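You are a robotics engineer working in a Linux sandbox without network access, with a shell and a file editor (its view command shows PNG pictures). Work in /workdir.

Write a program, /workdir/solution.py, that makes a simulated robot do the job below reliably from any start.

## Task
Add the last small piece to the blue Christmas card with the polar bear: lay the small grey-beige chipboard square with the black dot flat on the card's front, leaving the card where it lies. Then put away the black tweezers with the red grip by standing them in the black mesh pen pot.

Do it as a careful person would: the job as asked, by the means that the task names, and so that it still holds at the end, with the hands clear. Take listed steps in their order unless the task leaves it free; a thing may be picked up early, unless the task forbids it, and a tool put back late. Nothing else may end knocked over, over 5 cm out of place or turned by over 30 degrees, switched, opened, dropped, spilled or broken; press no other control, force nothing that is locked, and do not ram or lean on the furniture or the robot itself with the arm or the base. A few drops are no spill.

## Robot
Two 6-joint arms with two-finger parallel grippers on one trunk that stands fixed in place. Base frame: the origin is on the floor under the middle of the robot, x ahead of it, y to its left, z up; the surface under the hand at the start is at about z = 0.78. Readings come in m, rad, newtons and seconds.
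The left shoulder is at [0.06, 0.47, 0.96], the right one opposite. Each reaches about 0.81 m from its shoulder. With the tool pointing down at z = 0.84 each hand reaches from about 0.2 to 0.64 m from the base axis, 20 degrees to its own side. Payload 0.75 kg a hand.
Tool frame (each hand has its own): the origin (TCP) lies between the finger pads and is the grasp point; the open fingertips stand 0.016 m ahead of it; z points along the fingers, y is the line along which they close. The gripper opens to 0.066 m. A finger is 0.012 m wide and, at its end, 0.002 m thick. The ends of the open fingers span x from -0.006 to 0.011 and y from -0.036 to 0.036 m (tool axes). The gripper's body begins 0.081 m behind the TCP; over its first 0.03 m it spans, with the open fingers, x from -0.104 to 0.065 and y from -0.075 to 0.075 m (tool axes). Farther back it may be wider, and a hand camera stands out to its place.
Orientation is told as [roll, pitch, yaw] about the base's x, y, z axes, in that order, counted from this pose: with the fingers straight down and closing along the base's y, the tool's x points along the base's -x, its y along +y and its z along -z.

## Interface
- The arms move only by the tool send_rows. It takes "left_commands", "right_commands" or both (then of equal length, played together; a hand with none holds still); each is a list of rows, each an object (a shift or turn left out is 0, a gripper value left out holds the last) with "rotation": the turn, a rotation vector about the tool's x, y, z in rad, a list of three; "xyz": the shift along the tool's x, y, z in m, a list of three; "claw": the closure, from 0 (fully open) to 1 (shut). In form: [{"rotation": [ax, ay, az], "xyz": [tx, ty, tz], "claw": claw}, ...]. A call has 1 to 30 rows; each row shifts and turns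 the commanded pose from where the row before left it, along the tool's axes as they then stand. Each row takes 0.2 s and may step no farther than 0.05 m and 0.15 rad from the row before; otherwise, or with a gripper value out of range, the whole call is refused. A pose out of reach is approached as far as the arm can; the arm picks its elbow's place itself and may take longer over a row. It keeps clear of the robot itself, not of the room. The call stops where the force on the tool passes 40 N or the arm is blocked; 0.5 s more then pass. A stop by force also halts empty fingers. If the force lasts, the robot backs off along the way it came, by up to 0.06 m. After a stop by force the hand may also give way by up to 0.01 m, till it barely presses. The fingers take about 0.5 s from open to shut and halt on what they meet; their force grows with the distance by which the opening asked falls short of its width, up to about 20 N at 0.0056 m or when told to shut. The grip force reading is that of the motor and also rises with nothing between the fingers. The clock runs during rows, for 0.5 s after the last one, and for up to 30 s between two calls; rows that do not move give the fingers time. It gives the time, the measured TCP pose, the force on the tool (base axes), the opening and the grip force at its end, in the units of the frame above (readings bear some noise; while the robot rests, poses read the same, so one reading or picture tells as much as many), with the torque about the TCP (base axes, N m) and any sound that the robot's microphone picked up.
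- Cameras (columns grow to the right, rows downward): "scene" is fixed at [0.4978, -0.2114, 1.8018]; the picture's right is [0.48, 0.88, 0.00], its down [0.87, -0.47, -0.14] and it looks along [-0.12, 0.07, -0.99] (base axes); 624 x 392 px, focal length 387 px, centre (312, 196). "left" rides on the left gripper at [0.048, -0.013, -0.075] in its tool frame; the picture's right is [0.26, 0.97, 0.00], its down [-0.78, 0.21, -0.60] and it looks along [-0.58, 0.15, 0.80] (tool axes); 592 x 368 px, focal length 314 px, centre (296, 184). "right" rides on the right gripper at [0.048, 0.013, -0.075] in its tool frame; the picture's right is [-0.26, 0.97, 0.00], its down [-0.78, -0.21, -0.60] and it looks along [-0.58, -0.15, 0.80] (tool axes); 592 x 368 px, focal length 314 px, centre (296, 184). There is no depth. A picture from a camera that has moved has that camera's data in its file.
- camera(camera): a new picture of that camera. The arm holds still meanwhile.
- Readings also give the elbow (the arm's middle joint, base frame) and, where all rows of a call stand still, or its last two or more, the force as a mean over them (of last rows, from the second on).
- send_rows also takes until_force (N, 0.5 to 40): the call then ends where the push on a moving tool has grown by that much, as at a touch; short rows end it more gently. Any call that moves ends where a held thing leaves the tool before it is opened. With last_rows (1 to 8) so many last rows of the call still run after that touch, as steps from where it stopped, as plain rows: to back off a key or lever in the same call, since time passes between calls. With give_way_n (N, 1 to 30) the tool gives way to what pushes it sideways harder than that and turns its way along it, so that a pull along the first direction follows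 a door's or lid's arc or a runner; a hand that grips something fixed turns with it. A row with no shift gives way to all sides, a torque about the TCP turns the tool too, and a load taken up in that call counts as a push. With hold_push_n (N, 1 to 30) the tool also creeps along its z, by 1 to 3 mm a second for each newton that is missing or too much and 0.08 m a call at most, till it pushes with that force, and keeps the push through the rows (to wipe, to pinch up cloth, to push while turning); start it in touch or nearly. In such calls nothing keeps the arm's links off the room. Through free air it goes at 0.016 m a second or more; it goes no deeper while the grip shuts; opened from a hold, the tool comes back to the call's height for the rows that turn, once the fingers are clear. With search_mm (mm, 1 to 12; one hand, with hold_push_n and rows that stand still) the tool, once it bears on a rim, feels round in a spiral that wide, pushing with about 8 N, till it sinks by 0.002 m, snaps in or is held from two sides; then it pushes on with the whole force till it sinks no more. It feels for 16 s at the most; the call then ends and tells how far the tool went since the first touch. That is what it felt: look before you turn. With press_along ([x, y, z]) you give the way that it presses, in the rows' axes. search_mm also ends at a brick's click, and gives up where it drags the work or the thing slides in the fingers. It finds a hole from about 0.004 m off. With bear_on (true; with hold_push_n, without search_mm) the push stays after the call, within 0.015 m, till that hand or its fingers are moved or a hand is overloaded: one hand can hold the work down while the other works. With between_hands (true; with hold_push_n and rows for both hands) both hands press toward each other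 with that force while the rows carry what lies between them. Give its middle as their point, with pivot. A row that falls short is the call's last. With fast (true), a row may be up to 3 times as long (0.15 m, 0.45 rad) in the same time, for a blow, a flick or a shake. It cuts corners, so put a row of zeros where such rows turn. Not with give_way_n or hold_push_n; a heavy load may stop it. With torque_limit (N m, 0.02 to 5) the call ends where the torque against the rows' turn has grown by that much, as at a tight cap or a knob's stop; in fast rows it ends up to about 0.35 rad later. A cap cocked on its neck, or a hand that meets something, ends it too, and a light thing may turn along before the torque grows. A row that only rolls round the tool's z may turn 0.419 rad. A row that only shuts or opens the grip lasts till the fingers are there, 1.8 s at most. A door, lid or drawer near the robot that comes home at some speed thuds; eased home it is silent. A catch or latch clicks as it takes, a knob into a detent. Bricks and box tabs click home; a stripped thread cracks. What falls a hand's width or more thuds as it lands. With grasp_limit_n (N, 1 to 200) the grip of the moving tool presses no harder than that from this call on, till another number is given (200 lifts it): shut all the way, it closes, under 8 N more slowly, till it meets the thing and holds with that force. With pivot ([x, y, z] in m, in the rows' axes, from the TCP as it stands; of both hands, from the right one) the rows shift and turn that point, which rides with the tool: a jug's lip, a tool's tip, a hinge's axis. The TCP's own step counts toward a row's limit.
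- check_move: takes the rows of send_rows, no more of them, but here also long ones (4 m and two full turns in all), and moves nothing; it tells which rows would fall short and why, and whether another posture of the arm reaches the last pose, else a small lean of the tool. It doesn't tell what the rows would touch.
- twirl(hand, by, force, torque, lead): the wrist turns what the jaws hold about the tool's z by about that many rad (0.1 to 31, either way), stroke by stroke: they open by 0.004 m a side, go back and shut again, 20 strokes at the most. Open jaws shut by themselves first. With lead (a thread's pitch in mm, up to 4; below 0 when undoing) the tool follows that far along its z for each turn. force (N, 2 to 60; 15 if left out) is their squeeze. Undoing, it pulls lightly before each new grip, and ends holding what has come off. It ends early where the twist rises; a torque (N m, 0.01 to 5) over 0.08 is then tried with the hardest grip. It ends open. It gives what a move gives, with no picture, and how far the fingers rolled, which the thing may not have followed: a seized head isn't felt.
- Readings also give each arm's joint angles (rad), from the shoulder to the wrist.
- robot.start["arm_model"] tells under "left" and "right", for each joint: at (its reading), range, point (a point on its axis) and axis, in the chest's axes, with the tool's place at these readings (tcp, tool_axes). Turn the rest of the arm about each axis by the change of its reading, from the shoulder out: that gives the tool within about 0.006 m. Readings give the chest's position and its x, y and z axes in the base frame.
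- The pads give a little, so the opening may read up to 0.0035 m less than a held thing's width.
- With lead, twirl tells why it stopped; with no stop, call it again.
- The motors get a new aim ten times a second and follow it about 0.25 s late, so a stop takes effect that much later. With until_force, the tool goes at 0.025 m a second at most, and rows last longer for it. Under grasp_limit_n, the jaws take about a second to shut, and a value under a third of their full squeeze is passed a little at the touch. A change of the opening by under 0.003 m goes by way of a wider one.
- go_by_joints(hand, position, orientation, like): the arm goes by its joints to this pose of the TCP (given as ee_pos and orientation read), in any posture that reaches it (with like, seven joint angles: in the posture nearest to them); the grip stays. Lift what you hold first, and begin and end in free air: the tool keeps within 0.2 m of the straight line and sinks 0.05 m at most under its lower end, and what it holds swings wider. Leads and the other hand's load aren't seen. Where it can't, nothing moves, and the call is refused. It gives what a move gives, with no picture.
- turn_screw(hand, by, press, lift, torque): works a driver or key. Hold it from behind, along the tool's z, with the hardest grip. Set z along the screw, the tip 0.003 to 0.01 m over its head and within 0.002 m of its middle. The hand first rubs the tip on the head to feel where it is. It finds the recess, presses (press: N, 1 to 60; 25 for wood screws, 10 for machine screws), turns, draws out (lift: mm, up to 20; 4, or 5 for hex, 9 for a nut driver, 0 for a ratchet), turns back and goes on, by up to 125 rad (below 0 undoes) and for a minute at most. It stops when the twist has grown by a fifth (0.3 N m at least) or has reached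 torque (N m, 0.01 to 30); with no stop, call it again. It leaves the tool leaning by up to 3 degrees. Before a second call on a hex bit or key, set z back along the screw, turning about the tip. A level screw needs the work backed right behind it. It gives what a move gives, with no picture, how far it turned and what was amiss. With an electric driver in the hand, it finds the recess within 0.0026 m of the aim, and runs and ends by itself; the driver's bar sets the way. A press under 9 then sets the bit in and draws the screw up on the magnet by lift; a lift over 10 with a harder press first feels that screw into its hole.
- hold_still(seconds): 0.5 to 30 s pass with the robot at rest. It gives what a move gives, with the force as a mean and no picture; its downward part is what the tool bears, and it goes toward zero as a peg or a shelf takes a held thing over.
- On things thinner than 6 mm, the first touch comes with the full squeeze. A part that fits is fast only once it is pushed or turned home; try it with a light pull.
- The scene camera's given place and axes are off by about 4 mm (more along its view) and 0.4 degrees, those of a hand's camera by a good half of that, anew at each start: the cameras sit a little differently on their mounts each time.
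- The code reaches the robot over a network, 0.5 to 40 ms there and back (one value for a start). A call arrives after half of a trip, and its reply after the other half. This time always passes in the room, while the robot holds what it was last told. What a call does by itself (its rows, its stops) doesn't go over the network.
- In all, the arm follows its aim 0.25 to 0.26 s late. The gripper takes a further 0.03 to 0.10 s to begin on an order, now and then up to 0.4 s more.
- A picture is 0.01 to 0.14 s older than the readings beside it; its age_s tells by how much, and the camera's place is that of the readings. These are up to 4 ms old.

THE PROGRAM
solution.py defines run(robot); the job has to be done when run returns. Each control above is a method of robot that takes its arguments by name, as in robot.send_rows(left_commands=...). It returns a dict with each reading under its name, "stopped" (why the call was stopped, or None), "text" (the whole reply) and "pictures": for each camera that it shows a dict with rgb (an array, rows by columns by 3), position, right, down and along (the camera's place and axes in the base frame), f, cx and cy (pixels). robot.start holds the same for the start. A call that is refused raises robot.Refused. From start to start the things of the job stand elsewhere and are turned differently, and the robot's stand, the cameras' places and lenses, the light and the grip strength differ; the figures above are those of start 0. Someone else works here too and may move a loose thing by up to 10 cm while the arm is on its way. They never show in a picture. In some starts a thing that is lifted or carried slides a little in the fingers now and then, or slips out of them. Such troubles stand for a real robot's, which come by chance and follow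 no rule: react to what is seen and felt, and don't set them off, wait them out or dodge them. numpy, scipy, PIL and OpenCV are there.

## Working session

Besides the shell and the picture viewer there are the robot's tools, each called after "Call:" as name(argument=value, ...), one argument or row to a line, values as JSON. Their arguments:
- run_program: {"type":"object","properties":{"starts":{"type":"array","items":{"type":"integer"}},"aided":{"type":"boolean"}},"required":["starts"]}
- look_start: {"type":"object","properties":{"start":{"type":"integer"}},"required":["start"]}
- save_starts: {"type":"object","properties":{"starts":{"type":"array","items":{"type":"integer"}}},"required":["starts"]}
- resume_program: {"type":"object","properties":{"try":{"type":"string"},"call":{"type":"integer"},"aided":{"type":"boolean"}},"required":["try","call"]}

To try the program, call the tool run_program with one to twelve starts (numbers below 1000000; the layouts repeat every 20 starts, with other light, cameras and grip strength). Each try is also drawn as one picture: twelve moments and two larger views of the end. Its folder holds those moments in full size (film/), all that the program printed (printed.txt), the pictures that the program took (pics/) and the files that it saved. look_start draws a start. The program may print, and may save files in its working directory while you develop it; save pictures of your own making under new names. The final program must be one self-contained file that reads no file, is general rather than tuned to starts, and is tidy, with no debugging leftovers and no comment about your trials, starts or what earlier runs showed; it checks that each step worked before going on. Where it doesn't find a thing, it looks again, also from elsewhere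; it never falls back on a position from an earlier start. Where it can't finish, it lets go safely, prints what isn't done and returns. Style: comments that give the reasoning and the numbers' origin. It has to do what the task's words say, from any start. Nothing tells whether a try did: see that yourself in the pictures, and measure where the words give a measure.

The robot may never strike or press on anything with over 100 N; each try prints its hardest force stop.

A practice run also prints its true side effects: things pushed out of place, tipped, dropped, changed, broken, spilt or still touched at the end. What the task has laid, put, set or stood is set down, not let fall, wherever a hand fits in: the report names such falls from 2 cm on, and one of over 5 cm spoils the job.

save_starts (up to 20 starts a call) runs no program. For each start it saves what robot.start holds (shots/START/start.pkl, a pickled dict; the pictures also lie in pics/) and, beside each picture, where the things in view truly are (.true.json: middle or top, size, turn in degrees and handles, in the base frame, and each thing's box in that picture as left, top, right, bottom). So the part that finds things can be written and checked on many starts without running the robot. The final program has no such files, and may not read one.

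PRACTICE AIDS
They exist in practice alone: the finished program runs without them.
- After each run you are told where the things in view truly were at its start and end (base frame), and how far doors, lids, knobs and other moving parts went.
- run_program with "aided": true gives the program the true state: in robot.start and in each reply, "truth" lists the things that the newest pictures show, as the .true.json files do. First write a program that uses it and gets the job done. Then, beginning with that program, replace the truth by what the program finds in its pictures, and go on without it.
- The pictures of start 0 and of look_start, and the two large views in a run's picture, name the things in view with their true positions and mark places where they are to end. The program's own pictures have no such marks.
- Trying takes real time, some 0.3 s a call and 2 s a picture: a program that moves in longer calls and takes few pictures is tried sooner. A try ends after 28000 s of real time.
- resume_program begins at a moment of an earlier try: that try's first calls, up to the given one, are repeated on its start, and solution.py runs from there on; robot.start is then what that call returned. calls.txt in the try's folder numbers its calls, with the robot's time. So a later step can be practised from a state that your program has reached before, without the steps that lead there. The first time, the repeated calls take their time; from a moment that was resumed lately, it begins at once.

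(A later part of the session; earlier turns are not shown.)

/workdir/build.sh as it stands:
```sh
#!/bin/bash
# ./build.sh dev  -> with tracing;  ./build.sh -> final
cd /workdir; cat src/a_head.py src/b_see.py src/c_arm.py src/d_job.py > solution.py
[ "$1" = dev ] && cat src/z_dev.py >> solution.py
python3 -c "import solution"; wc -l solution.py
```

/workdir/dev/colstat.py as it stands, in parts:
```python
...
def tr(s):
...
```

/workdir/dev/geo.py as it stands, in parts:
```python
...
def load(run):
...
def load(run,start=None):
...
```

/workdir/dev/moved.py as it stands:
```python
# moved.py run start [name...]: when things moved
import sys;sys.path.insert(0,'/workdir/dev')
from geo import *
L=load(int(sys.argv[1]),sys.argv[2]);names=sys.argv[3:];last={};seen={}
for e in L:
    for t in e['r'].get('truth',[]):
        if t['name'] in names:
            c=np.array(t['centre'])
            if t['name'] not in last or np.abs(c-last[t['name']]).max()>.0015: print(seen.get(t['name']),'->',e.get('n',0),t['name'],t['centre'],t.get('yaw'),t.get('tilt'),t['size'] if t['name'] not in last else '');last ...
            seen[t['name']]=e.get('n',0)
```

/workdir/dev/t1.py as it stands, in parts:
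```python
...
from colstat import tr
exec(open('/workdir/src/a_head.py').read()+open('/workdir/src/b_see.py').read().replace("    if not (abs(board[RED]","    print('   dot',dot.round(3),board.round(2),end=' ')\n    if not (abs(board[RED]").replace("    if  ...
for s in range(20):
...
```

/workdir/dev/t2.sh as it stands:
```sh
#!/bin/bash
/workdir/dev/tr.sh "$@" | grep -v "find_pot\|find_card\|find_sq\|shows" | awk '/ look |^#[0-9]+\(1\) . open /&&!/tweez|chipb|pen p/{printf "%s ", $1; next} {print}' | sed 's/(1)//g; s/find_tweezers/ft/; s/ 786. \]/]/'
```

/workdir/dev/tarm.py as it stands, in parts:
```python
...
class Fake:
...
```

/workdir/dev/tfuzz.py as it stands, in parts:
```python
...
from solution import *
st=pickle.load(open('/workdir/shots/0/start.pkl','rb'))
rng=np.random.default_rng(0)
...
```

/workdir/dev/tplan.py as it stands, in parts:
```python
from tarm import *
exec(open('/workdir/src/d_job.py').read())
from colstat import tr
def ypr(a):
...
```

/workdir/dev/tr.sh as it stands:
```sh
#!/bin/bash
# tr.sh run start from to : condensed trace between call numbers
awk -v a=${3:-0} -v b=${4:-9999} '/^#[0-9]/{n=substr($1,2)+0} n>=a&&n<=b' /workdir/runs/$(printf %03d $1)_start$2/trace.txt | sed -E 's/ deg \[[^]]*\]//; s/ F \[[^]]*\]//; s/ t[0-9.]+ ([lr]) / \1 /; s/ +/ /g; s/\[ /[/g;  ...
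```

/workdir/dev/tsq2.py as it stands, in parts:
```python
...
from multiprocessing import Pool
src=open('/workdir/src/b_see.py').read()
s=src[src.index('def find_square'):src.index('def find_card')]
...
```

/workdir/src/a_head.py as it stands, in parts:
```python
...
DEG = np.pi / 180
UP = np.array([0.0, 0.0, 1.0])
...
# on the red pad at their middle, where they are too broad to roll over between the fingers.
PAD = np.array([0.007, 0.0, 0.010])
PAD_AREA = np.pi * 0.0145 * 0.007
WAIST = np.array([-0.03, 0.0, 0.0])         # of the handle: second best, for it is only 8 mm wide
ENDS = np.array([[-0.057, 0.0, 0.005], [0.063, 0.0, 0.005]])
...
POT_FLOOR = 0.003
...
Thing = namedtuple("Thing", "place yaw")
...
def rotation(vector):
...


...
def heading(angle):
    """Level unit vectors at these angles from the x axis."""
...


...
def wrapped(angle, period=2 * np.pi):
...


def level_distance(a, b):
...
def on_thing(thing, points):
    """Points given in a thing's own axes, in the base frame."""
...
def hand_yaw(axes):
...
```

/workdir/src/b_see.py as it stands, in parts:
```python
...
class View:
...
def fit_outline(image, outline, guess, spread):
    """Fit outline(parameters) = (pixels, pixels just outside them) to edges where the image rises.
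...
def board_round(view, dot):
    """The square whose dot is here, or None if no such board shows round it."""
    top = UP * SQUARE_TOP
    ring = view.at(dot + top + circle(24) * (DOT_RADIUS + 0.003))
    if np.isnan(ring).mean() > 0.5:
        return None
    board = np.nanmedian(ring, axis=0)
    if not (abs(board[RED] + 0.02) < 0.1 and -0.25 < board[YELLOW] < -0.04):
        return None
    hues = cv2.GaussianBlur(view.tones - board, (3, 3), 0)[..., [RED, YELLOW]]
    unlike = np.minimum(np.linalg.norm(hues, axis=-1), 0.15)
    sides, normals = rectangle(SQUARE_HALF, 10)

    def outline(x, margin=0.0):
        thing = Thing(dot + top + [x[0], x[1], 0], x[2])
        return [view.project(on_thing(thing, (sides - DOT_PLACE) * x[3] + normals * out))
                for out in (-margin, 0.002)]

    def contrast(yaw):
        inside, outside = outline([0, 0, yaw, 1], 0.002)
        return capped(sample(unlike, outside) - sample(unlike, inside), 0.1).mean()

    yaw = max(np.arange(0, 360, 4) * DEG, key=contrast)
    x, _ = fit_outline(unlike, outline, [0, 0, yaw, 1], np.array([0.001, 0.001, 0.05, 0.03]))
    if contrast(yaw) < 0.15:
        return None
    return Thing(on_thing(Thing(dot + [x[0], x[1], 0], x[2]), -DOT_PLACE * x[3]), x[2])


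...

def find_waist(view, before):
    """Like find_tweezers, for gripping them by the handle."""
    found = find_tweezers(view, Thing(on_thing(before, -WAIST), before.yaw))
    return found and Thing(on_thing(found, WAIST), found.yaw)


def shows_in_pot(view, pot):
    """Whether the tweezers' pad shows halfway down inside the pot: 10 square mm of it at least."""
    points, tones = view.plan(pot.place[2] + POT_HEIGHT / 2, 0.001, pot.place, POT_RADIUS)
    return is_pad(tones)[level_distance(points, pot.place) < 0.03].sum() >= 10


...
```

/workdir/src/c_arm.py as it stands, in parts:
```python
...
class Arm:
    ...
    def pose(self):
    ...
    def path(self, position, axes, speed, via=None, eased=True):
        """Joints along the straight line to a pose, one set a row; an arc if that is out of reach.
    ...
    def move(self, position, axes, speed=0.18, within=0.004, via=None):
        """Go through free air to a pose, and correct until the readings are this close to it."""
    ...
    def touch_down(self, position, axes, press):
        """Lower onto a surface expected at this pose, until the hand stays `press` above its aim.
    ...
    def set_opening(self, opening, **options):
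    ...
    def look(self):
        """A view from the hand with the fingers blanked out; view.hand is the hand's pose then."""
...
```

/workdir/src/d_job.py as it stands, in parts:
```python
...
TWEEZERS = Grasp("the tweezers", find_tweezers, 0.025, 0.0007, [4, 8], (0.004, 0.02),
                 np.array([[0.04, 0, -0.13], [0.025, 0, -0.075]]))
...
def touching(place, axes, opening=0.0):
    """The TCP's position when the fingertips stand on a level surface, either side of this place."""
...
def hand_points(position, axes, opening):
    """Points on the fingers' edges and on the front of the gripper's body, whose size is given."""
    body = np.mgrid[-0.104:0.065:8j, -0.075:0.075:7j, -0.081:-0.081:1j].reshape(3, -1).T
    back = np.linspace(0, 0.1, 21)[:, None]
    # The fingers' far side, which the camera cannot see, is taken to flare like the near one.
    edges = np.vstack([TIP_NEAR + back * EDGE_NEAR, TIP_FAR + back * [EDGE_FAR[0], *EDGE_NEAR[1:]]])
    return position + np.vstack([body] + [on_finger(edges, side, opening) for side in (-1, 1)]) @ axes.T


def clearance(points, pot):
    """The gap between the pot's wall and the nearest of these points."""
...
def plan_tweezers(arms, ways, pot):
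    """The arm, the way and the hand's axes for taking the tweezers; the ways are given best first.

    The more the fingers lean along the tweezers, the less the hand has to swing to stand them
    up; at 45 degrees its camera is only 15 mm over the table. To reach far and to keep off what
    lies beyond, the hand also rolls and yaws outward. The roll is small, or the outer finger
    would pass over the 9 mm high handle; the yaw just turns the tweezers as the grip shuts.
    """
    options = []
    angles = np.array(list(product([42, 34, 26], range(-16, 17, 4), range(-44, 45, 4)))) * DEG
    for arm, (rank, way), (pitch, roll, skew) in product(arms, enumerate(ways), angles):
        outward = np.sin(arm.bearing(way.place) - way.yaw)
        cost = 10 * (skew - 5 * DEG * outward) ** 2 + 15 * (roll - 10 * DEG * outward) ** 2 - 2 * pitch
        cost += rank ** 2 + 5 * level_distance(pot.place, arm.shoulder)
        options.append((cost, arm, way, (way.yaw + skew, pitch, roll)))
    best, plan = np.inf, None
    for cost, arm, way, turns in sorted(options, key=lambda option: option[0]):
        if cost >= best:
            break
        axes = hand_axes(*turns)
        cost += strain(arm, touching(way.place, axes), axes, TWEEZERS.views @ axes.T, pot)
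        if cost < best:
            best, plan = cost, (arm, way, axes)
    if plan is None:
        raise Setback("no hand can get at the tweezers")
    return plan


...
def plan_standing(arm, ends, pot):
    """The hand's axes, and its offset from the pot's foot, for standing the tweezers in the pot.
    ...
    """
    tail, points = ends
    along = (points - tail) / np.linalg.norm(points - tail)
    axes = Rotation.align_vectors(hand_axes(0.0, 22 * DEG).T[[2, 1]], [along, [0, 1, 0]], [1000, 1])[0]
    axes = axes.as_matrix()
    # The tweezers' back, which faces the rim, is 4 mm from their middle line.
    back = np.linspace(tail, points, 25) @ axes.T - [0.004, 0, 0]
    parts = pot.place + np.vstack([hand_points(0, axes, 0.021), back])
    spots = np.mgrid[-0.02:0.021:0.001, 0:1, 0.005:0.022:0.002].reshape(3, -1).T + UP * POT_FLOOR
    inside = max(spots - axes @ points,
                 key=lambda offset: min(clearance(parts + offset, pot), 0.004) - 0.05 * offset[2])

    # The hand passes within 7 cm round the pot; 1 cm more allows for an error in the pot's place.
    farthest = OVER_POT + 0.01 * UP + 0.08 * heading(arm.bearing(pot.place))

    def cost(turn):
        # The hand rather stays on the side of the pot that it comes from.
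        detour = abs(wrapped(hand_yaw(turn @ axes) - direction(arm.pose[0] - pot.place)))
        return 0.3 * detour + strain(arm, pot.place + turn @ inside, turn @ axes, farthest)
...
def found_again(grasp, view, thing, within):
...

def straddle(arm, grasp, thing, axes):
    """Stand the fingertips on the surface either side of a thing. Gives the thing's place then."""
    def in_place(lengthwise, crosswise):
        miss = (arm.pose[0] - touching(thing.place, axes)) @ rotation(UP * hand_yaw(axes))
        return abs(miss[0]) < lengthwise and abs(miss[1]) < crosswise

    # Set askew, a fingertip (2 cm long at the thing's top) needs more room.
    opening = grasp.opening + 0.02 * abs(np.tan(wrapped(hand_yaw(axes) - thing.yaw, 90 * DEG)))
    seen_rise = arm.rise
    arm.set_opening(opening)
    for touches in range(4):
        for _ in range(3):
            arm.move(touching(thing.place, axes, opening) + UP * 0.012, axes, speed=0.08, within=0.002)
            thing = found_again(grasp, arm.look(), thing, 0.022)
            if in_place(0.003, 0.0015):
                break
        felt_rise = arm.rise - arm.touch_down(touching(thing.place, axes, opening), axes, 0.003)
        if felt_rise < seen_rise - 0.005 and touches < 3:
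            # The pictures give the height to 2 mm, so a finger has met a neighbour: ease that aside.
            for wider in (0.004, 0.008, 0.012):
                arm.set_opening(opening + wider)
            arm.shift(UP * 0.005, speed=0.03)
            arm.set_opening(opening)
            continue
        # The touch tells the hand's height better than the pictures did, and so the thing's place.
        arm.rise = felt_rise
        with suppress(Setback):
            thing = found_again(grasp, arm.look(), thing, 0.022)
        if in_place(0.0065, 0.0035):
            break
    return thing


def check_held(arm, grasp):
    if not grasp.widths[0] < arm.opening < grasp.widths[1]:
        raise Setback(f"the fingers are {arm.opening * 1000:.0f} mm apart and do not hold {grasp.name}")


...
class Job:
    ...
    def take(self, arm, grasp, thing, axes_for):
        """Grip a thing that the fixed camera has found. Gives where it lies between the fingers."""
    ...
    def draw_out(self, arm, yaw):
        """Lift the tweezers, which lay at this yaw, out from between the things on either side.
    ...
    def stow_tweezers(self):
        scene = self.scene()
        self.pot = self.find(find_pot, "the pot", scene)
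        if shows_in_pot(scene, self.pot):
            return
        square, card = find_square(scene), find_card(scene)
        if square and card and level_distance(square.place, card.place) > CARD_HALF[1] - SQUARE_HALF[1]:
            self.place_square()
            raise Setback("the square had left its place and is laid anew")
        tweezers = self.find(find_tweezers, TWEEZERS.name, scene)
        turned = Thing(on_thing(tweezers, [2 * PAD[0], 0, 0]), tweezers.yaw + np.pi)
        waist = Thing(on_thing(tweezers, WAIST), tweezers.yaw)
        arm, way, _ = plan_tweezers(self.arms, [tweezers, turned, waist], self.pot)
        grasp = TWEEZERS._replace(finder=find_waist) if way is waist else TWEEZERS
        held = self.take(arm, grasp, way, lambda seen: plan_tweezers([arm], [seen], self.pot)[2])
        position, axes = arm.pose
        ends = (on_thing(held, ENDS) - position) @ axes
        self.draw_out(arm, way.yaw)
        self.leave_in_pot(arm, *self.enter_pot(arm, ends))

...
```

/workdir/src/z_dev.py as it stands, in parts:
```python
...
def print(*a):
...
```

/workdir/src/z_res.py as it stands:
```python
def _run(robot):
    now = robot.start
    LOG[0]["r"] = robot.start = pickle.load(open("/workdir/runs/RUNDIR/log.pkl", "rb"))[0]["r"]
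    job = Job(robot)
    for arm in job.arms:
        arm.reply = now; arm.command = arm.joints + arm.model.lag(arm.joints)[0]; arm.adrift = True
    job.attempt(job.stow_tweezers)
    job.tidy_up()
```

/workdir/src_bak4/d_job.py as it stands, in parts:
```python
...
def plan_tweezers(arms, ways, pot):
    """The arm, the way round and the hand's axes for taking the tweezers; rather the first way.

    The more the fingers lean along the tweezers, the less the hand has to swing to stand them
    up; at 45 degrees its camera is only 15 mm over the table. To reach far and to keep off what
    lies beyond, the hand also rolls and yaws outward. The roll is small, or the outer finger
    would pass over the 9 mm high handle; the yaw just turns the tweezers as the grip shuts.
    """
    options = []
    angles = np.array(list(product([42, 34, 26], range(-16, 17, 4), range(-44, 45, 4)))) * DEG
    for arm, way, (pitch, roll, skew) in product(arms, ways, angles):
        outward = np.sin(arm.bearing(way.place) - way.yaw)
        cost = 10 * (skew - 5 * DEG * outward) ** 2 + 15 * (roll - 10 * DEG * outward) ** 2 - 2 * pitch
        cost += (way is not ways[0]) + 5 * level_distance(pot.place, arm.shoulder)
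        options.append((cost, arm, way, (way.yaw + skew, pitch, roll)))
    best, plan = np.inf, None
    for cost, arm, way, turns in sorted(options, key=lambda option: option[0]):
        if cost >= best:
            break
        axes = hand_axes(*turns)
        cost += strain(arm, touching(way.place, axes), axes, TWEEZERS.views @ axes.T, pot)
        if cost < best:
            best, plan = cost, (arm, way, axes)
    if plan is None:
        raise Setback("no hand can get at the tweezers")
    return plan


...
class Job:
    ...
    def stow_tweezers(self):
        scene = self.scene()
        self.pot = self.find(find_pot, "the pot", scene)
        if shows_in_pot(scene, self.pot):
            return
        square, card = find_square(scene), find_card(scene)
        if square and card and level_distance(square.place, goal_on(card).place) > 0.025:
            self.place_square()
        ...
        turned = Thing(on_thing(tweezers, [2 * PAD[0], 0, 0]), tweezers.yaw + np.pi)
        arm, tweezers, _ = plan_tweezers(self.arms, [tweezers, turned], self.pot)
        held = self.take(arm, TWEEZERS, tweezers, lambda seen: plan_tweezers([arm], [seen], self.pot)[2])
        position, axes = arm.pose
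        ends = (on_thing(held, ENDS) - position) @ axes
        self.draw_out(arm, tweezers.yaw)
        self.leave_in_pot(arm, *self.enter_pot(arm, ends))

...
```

View /tmp/a.png

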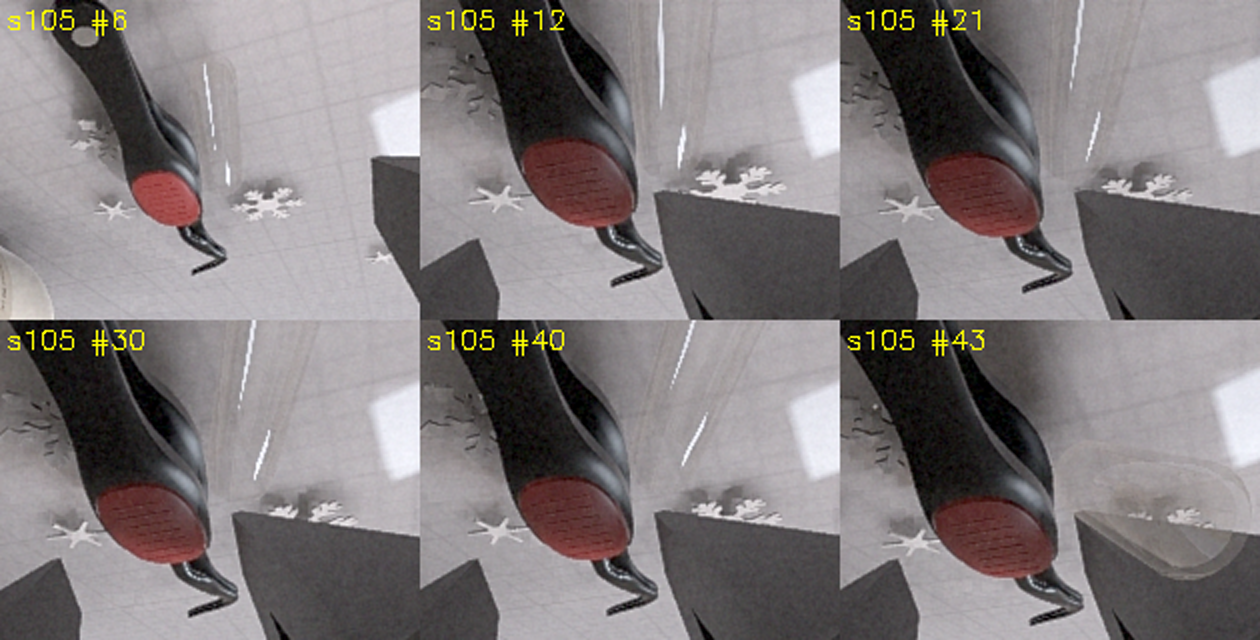

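```bash
cd /workdir && python3 - <<'EOF'
import sys
sys.path.insert(0,'/workdir/dev'); from sub import sub
sub('a_head.py',[("PAD = np.array([0.007, 0.0, 0.010])","PAD = np.array([0.002, 0.0, 0.0125])")])
sub('b_see.py',[('''    x, _ = fit_outline(unlike, outline, [0, 0, yaw, 1], np.array([0.001, 0.001, 0.05, 0.03]))
    if contrast(yaw) < 0.15:
        return None
''','''    # The board's edges reach 0.34 or more, those round other black spots up to 0.25.
    if contrast(yaw) < 0.28:
        return None
    x, _ = fit_outline(unlike, outline, [0, 0, yaw, 1], np.array([0.001, 0.001, 0.05, 0.03]))
''')])
s=open('/workdir/src/d_job.py').read()
a=s.index('def straddle'); b=s.index('def check_held')
s=s[:a]+'''def straddle(arm, grasp, thing, axes):
    """Stand the fingertips on the surface either side of a thing. Gives the thing's place then."""
    def stand():
        return touching(thing.place + along * heading(hand_yaw(axes)), axes, opening)

    def in_place(lengthwise, crosswise):
        miss = (arm.pose[0] - stand()) @ rotation(UP * hand_yaw(axes))
        return abs(miss[0]) < lengthwise and abs(miss[1]) < crosswise

    # Set askew, a fingertip (2 cm long at the thing's top) needs more room.
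    opening = grasp.opening + 0.02 * abs(np.tan(wrapped(hand_yaw(axes) - thing.yaw, 90 * DEG)))
    along, other_spots, seen_rise = 0.0, [0.009, -0.009], arm.rise
    arm.set_opening(opening)
    for _ in range(4):
        for _ in range(3):
            arm.move(stand() + UP * 0.013, axes, speed=0.08, within=0.002)
            thing = found_again(grasp, arm.look(), thing, 0.022)
            if in_place(0.003, 0.0015):
                break
        felt_rise = arm.rise - arm.touch_down(stand(), axes, 0.003)
        if felt_rise < seen_rise - 0.005 and other_spots:
            # The pictures give the height to 2 mm, so a finger has met something that lies alongside.
            along, opening = other_spots.pop(0), opening - 0.0031
            arm.set_opening(opening)
            continue
        # The touch tells the hand's height better than the pictures did, and so the thing's place.
        arm.rise = felt_rise
        with suppress(Setback):
            thing = found_again(grasp, arm.look(), thing, 0.022)
        if in_place(0.0065, 0.0035):
            break
    return thing


'''+s[b:]
open('/workdir/src/d_job.py','w').write(s)
sub('d_job.py',[("product([42, 34, 26], range","product(range(42, 0, -8), range"),("0.005:0.022:0.002","0.005:0.042:0.002")])
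EOF
cat > dev/tcorr.py <<'EOF'
from tplan import *
from multiprocessing import Pool
import collections
F=Fake();F.start=pickle.load(open(f'/workdir/shots/0/start.pkl','rb'));J=Job(F)
def one(i):
    rng=np.random.default_rng(i)
    pot=Thing(np.r_[tr(i%20)['pen pot']['centre'][:2],.78],0)
    while 1:
        s=rng.uniform(.2,1.15);c=np.array([.65,-.33,.78])*(1-s)+pot.place*s+np.r_[rng.normal(0,.04,2),0];tw=Thing(c,rng.uniform(0,2*np.pi))
        if level_distance(on_thing(tw,np.linspace(*ENDS,30)),pot.place).min()>.044 and level_distance(c,pot.place)>.048: break
    turned = Thing(on_thing(tw, [2 * PAD[0], 0, 0]), tw.yaw + np.pi);ways=[tw,turned,Thing(on_thing(tw,WAIST),tw.yaw)][:int(sys.argv[1])]
    t=time.time()
    try: a,w,ax=plan_tweezers(J.arms,ways,pot)
    except Setback: return ('none',),round(level_distance(c,pot.place),3),time.time()-t,0
    t=time.time()-t
    pos=touching(w.place,ax,.026);ends=(on_thing(Thing(w.place,hand_yaw(ax)),ENDS)-pos)@ax;a.reply=dict(a.reply,right_ee_pos=pos)
    try: st,off=plan_standing(a,ends,pot)
    except Setback: return ('nostand',),0,t,0
    return ([x is w for x in ways].index(True),ypr(ax)[1],round(((off+st@ends[1])[2]-POT_FLOOR)*1e3/4)*4,round(1e3*clearance(hand_points(pot.place+off,st,.021),pot))>=3),0,t,abs(wrapped(hand_yaw(ax)-w.yaw))/DEG
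with Pool(4) as p: O=p.map(one,range(200))
print(sorted(collections.Counter(o[0] for o in O).items(),key=str));print([float(o[1]) for o in O if o[1]],max(o[2] for o in O),np.percentile([o[3] for o in O],[50,80,90,95,100]))
EOF
cd dev; time OMP_NUM_THREADS=1 python3 tcorr.py 3; OMP_NUM_THREADS=1 python3 tcorr.py 2
```

```text
[(('none',), 6), ((0, 10, 36, True), 3), ((0, 10, 8, False), 2), ((0, 10, 8, True), 2), ((0, 18, 32, True), 13), ((0, 2, 8, False), 5), ((0, 26, 24, True), 29), ((0, 34, 20, True), 10), ((0, 42, 12, True), 15), ((0, 42, 16, True), 52), ((1, 10, 36, True), 1), ((1, 10, 8, True), 3), ((1, 18, 32, True), 9), ((1, 2, 12, False), 2), ((1, 2, 8, False), 1), ((1, 26, 24, True), 7), ((1, 34, 20, True), 7), ((1, 42, 12, True), 8), ((1, 42, 16, True), 17), ((2, 18, 32, True), 1), ((2, 42, 12, True), 2), ((2, 42, 16, True), 5)]
[0.051, 0.05, 0.049, 0.053, 0.055, 0.051] 8.861391305923462 [ 4.  8. 12. 20. 40.]
[(('none',), 9), ((0, 10, 36, True), 3), ((0, 10, 8, False), 2), ((0, 10, 8, True), 2), ((0, 18, 32, True), 13), ((0, 2, 8, False), 5), ((0, 26, 24, True), 29), ((0, 34, 20, True), 11), ((0, 42, 12, True), 16), ((0, 42, 16, True), 54), ((1, 10, 36, True), 1), ((1, 10, 8, True), 3), ((1, 18, 32, True), 9), ((1, 2, 12, False), 2), ((1, 2, 8, False), 1), ((1, 26, 24, True), 7), ((1, 34, 20, True), 8), ((1, 42, 12, True), 8), ((1, 42, 16, True), 17)]
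[0.051, 0.053, 0.05, 0.049, 0.053, 0.055, 0.051, 0.056, 0.05] 4.935931205749512 [ 4.   8.  12.  20.2 44. ]
real	0m47.944s
user	1m33.057s
sys	0m0.209s
```

```bash
cd /workdir && python3 - <<'EOF'
import sys,re
sys.path.insert(0,'/workdir/dev'); from sub import sub
s=open('/workdir/src/a_head.py').read(); s=re.sub(r'WAIST = .*\n','',s); open('/workdir/src/a_head.py','w').write(s)
s=open('/workdir/src/b_see.py').read(); s=s[:s.index('def find_waist')]+s[s.index('def shows_in_pot'):]; open('/workdir/src/b_see.py','w').write(s)
sub('d_job.py',[('''        waist = Thing(on_thing(tweezers, WAIST), tweezers.yaw)
        arm, way, _ = plan_tweezers(self.arms, [tweezers, turned, waist], self.pot)
        grasp = TWEEZERS._replace(finder=find_waist) if way is waist else TWEEZERS
        held = self.take(arm, grasp, way, lambda''','''        arm, tweezers, _ = plan_tweezers(self.arms, [tweezers, turned], self.pot)
        held = self.take(arm, TWEEZERS, tweezers, lambda'''),
("self.draw_out(arm, way.yaw)","self.draw_out(arm, tweezers.yaw)"),
('''The arm, the way and the hand's axes for taking the tweezers; the ways are given best first.''','''The arm, the way round and the hand's axes for taking the tweezers; rather the first way.'''),
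("for arm, (rank, way), (pitch, roll, skew) in product(arms, enumerate(ways), angles):","for arm, way, (pitch, roll, skew) in product(arms, ways, angles):"),
("cost += rank ** 2 + 5 *","cost += (way is not ways[0]) + 5 *"),
("np.linspace(0, 0.1, 21)","np.linspace(0, 0.1, 26)"),
("- 0.05 * offset[2])","- 0.02 * offset[2])"),
])
EOF
sed -i 's/,Thing(on_thing(tw,WAIST),tw.yaw)\]\[:int(sys.argv\[1\])\]/]/' dev/tcorr.py; cd dev;  OMP_NUM_THREADS=1 python3 tcorr.py; cd ..; dev/t2.sh 24 105 78 94; ./build.sh dev; sed s/RUNDIR/019_start105/ src/z_res.py >> solution.py; tail -12 runs/024_start105/calls.txt | tr '\n' ';'
```

```text
[(('none',), 9), ((0, 10, 36, True), 3), ((0, 10, 40, True), 4), ((0, 18, 32, True), 13), ((0, 2, 12, False), 2), ((0, 2, 40, True), 3), ((0, 26, 24, True), 24), ((0, 26, 28, True), 5), ((0, 34, 20, True), 11), ((0, 42, 12, True), 16), ((0, 42, 16, True), 54), ((1, 10, 36, True), 1), ((1, 10, 40, True), 3), ((1, 18, 32, True), 9), ((1, 2, 40, True), 3), ((1, 26, 24, True), 6), ((1, 26, 28, True), 1), ((1, 34, 20, True), 8), ((1, 42, 12, True), 8), ((1, 42, 16, True), 17)]
[0.051, 0.053, 0.05, 0.049, 0.053, 0.055, 0.051, 0.056, 0.05] 4.549796104431152 [ 4.   8.  12.  20.2 44. ]
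#79 r open w15.0/4.4 tweezers[.658, -.238, .795] y-142.0 t178
#80 #80(2) r grip w15.0/3.7 
#81 r open w14.7/6.1 tweezers[.659, -.237, .796] y-142.0 t178
#81 r grip w14.7/6.1 
#82 r mv [.652 -.248 .824] err [-1.2 0.3 -2. ] w14.7/6.0 tweezers[.658, -.237, .812] y-141.0 t174
#83 r mv [.573 -.310 0.93 ] err [0.6 0. 0.9] w14.7/5.7 tweezers[.581, -0.3, 0.92] y-141.0 t173
#84 r mv [.471 -.275 .979] err [58.6 -12.3 -22.7] w0.0/21.8 ! tweezers[.566, -.245, 0.79] y-172.0 t0
Setback: stopped in row 17 (right hand): the held thing left the tool; the commanded pose is now the measured one
#85 #85 r grip w0.0/21.2 
#86 #88(2) r mv [.530 -.288 .959] err [0.7 -0.9 -1.6] w20.1/0.1 
#89 #90 r mv [.531 -.289 .982] err [0.1 0.4 1.1] w32.1/0.0 
#91 r mv [0.25 -.519 1.1001] err [-2.2 -0.3 -2.4] w32.1/0.0 
#92  ft [557.9 -251.7] y4.0
Setback: no hand can get at the tweezers
 ft [558.4 -251.7] y4.0
Setback: no hand can get at the tweezers
 ft [558.1 -251.7] y4.0
Setback: no hand can get at the tweezers
 ft [558.2 -251.6] y4.0
Setback: no hand can get at the tweezers
 ft [558. -251.6] y4.0
Setback: no hand can get at the tweezers
 ft [558. -251.7] y4.0
Setback: no hand can get at the tweezers
# end 
1389 solution.py
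150 267.1 s send_rows;151 269.1 s send_rows;152 271.2 s send_rows;153 275.0 s send_rows;154 276.1 s send_rows;155 276.1 s camera;156 280.4 s camera;157 285.2 s camera;158 289.1 s camera;159 292.7 s camera;160 297.1 s camera;161 302.7 s camera;
```

```bash
cd /workdir && sed -i 's/range(42, 0, -8)/range(42, 9, -8)/' src/d_job.py && ./build.sh dev; sed s/RUNDIR/019_start105/ src/z_res.py >> solution.py
```

```text
1389 solution.py
```

Call:
resume_program(
  try="019_start105",
  call=62,
  aided=true,
)

```text
start 105: the program ran to its end; ended at 207 s after 53 calls; force stops 0; side effects: pick/cap was pushed out of place; picture: runs/026_start105/film.png
truly, at the start (base frame, m): chipboard square middle [0.388, 0.221, 0.781], turned 165.0 degrees; tweezers middle [0.688, -0.189, 0.791], turned -99.0 degrees; pen pot middle [0.441, -0.239, 0.829], turned -70.0 degrees; ribbon bow middle [0.372, -0.069, 0.786], turned to -0.0 degrees (shut -4.0, open 60.0); ribbon bow middle [0.347, -0.086, 0.783], turned to -4.5 degrees (shut -9.0, open 60.0); card front middle [0.402, -0.063, 0.782], turned to -0.0 degrees (shut 0.0, open 172.0); wax pick middle [0.587, 0.013, 0.79], turned 99.0 degrees
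truly, at the end (base frame, m): chipboard square middle [0.411, -0.054, 0.785], turned 104.0 degrees; tweezers middle [0.436, -0.237, 0.83], turned 133.0 degrees; pen pot middle [0.441, -0.238, 0.829], turned -69.0 degrees; filming light switch middle [0.45, 0.531, 1.257], slid to -0.0 (shut 0.0, open 0.01); card offcut middle [0.525, 0.594, 0.784], turned -95.0 degrees; card offcut middle [0.525, 0.618, 0.784], turned -91.0 degrees; scrap tray middle [0.525, 0.63, 0.792], turned -90.0 degrees; tweezer grip middle [0.431, -0.239, 0.837], turned to -0.0 degrees (shut 0.0, open 4.0); card offcut middle [0.525, 0.642, 0.784], turned -87.0 degrees; card offcut middle [0.525, 0.666, 0.784], turned -83.0 degrees
truly, parts that move: ribbon bow turns from -4 (shut) to 60 (open) degrees: -0 at the start, -4 to -0 on the way, -4 at the end; ribbon bow turns from -9 (shut) to 60 (open) degrees: -4.5 at the start, -4.5 to -4.5 on the way, -4.5 at the end; card front turns from 0 (shut) to 172 (open) degrees: -0 at the start, -0 to -0 on the way, -0 at the end; filming light switch slides from 0 (shut) to 10 (open) mm: -0 at the start, -0 to -0 on the way, -0 at the end; tweezer grip turns from 0 (shut) to 4 (open) degrees: -0 at the start, -0 to -0 on the way, -0 at the end; sequin box lid turns from 0 (shut) to 150 (open) degrees: -0 at the start, -0 to -0 on the way, -0 at the end
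```

Call:
resume_program(
  try="024_start105",
  call=154,
  aided=true,
)

```text
start 105: the program ran to its end; ended at 342 s after 35 calls; force stops 0; side effects: pick/cap was pushed out of place; picture: runs/027_start105/film.png
truly, at the start (base frame, m): chipboard square middle [0.388, 0.221, 0.781], turned 165.0 degrees; tweezers middle [0.688, -0.189, 0.791], turned -99.0 degrees; pen pot middle [0.441, -0.239, 0.829], turned -70.0 degrees; ribbon bow middle [0.372, -0.069, 0.786], turned to -0.0 degrees (shut -4.0, open 60.0); ribbon bow middle [0.347, -0.086, 0.783], turned to -4.5 degrees (shut -9.0, open 60.0); card front middle [0.402, -0.063, 0.782], turned to -0.0 degrees (shut 0.0, open 172.0); wax pick middle [0.587, 0.013, 0.79], turned 99.0 degrees
truly, at the end (base frame, m): chipboard square middle [0.411, -0.054, 0.785], turned 104.0 degrees; tweezers middle [0.434, -0.239, 0.83], turned 130.0 degrees; pen pot middle [0.439, -0.239, 0.829], turned -70.0 degrees; filming light switch middle [0.45, 0.531, 1.257], slid to -0.0 (shut 0.0, open 0.01); card offcut middle [0.525, 0.594, 0.784], turned -95.0 degrees; card offcut middle [0.525, 0.618, 0.784], turned -91.0 degrees; tweezer grip middle [0.428, -0.24, 0.837], turned to -0.0 degrees (shut 0.0, open 4.0); scrap tray middle [0.525, 0.63, 0.792], turned -90.0 degrees; card offcut middle [0.525, 0.642, 0.784], turned -87.0 degrees; card offcut middle [0.525, 0.666, 0.784], turned -83.0 degrees
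truly, parts that move: ribbon bow turns from -4 (shut) to 60 (open) degrees: -0 at the start, -4 to -0 on the way, -4 at the end; ribbon bow turns from -9 (shut) to 60 (open) degrees: -4.5 at the start, -4.5 to -4.5 on the way, -4.5 at the end; card front turns from 0 (shut) to 172 (open) degrees: -0 at the start, -0 to -0 on the way, -0 at the end; filming light switch slides from 0 (shut) to 10 (open) mm: -0 at the start, -0 to -0 on the way, -0 at the end; tweezer grip turns from 0 (shut) to 4 (open) degrees: -0 at the start, -0 to 3.6 on the way, -0 at the end; sequin box lid turns from 0 (shut) to 150 (open) degrees: -0 at the start, -0 to -0 on the way, -0 at the end; ribbon bow turns from -4 (shut) to 60 (open) degrees: -4 at the start, -4 to -4 on the way, -4 at the end
```

```bash
cd /workdir && dev/t2.sh 26 105 7 50 | grep -v " mv .*[0-9] $" | head -30;  python3 dev/moved.py 26 105 "pick cap" | tail -3; echo; dev/t2.sh 27 105 0 50 | head -40
```

```text
#9  ft [659.3 -216.3] y86.0
#11  ft [659. -216.8] y86.0
#13(2) r touch_down to [.655 -.220 .807] err [-0.1 7.2 4.9] w27.0/0.1 
#14  ft [655.2 -226.7] y86.0
#16  ft [655.1 -226.4] y86.0
#18(2) r touch_down to [.651 -.230 .807] err [3.9 -0.7 5.9] w26.7/0.2 
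#22  ft [655.6 -226.2] y88.0
#24(2) r touch_down to [.654 -.221 .807] err [-1.4 3.7 1.7] w23.7/0.0 
#25 r open w20.7/0.1 tweezers[.652, -.213, .795] y-99.0 t178
#27(2) r mv [.650 -.239 .819] err [0.2 -0.6 -0.4] w20.7/0.1 tweezers[.647, -.217, .795] y-98.0 t180
#28  ft [649.9 -230.4] y86.0
#30  ft [648. -230.8] y86.0
#33(3) r touch_down to [.643 -.243 .806] err [-0.2 1.2 -2.4] w20.7/0.0 tweezers[.647, -.214, .796] y-95.0 t167
#34  ft [652.3 -218.5] y98.0
#37 r open w18.9/3.6 tweezers[.649, -.208, .796] y-98.0 t165
#38 #38(2) r grip w18.9/3.8 
#39 #39 r grip w18.6/5.9 
#40 r mv [.643 -.241 .826] err [-0.1 -0.1 -1.2] w18.6/6.3 tweezers[.649, -.208, .813] y-98.0 t164
#41 r mv [.627 -.371 .857] err [1.1 -1.5 1.9] w18.6/6.1 tweezers[.638, -.354, .833] y-101.0 t135
#42 r mv [.475 -.271 .988] err [-0.9 -1.9 0.3] w18.6/5.8 tweezers[.472, -.274, 0.95] y136.0 t115
#43  find_rim [439. -240. 788.] y0.0
#44 r mv [.438 -.237 .915] err [-0.1 0.5 1. ] w18.6/6.2 tweezers[.436, -.238, .878] y136.0 t115
#45  find_rim [441. -239. 784.] y0.0
#46 r mv [.435 -.230 .879] err [-0.5 -0.4 0.1] w18.6/6.2 tweezers[.431, -.232, 0.84] y137.0 t113 pen pot[.441, -.238, .829] y-69.0 t0
#47 r open w25.5/0.0 tweezers[.436, -.237, 0.83] y133.0 t82
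43 -> 44 pick cap [0.43, -0.222, 0.904] 80.0 25 
45 -> 46 pick cap [0.426, -0.216, 0.867] 81.0 24 
46 -> 47 pick cap [0.434, -0.212, 0.803] 112.0 0 

chipboar[.411, -.054, .785] y104.0 t0 tweezers[0.65, -.232, .794] y-128.0 t90 pen pot[.441, -.239, .829] y-70.0 t0 card fro[.403, -.064, .782]
#2 r mv [0.25 -.519 1.1001] err [-2.1 -1.8 4.1] w66.0/0.0 
 ft [649.3 -241.3] y52.0
#3 r mv [.527 -.361 0.93 ] err [-0.2 2.6 -0.6] w66.0/0.1 
#4 r mv [.563 -.327 .876 ] err [-0.7 0.6 -1. ] w66.0/0.1 
#5  ft [644.8 -235.7] y52.0
#6 r mv [.592 -.287 .845] err [-0.7 0. -1.2] w66.0/0.0 
#7  ft [643.3 -239.6] y50.0
#7(0) r level twist [-1.6 -0.7 -1.3] rise 1.3 w66.0/0.0 
 ft [645.3 -241.1] y48.0
#8 #9 r mv [.641 -.243 .819] err [-1.3 0.2 -0.7] w24.9/0.1 
#10  ft [646.6 -240.4] y74.0
#11 r mv [.642 -.242 .819] err [0. -0.1 0.6] w24.9/0.1 
#12  ft [648.2 -238.5] y46.0
#14(2) r touch_down to [.644 -.241 .806] err [0.9 3.2 1.3] w24.9/0.1 tweezers[.648, -0.23, .794] y-128.0 t90
#15  ft [644.9 -239.3] y70.0
#18 r open w19.8/4.2 tweezers[.651, -.233, .794] y-133.0 t86
#19 #19(2) r grip w19.8/3.6 
#20 #20 r grip w19.5/8.6 
#21 r mv [.647 -.237 .825] err [-0.8 0.4 -2.7] w19.2/9.0 tweezers[.651, -.232, 0.81] y-133.0 t86
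#22 r mv [.572 -.306 0.93 ] err [-1.1 1. -0.4] w19.2/8.3 tweezers[.576, -.302, .916] y-133.0 t87
#24(2) r mv [.474 -.275 .978] err [-1. -0.9 -0.4] w19.2/8.4 tweezers[.463, -.271, .963] y130.0 t88
#25  find_rim [439. -239. 786.] y0.0
#26 r mv [.437 -.240 .903] err [-0.9 0.4 -0.3] w19.2/8.0 tweezers[.426, -.235, .887] y131.0 t88
#27  find_rim [441. -240. 782.] y0.0
#28 r mv [.434 -.235 .867] err [0. -0.2 0.5] w19.2/8.4 tweezers[.423, -.231, .852] y131.0 t89 pen pot[0.44, -.238, .829] y-69.0 t0
#29 r open w26.1/0.0 tweezers[.434, -.239, .831] y130.0 t84 pen pot[.439, -.238, .829] y-70.0 t0
#30 r mv [.434 -.235 .980] err [-0.8 0.3 -0.3] w26.1/0.1 tweezers[.434, -.239, 0.83] y130.0 t83 pen pot[.439, -.239, .829] y-70.0 t0
#31 #32 r mv [.469 -.271 .980] err [-1. 0.3 -0.8] w66.0/0.2 
#33  find_rim [437. -239. 786.] y0.0
#34 r mv [0.25 -.519 1.1001] err [0.6 -0.8 1.5] w66.0/0.1 
# end 
```

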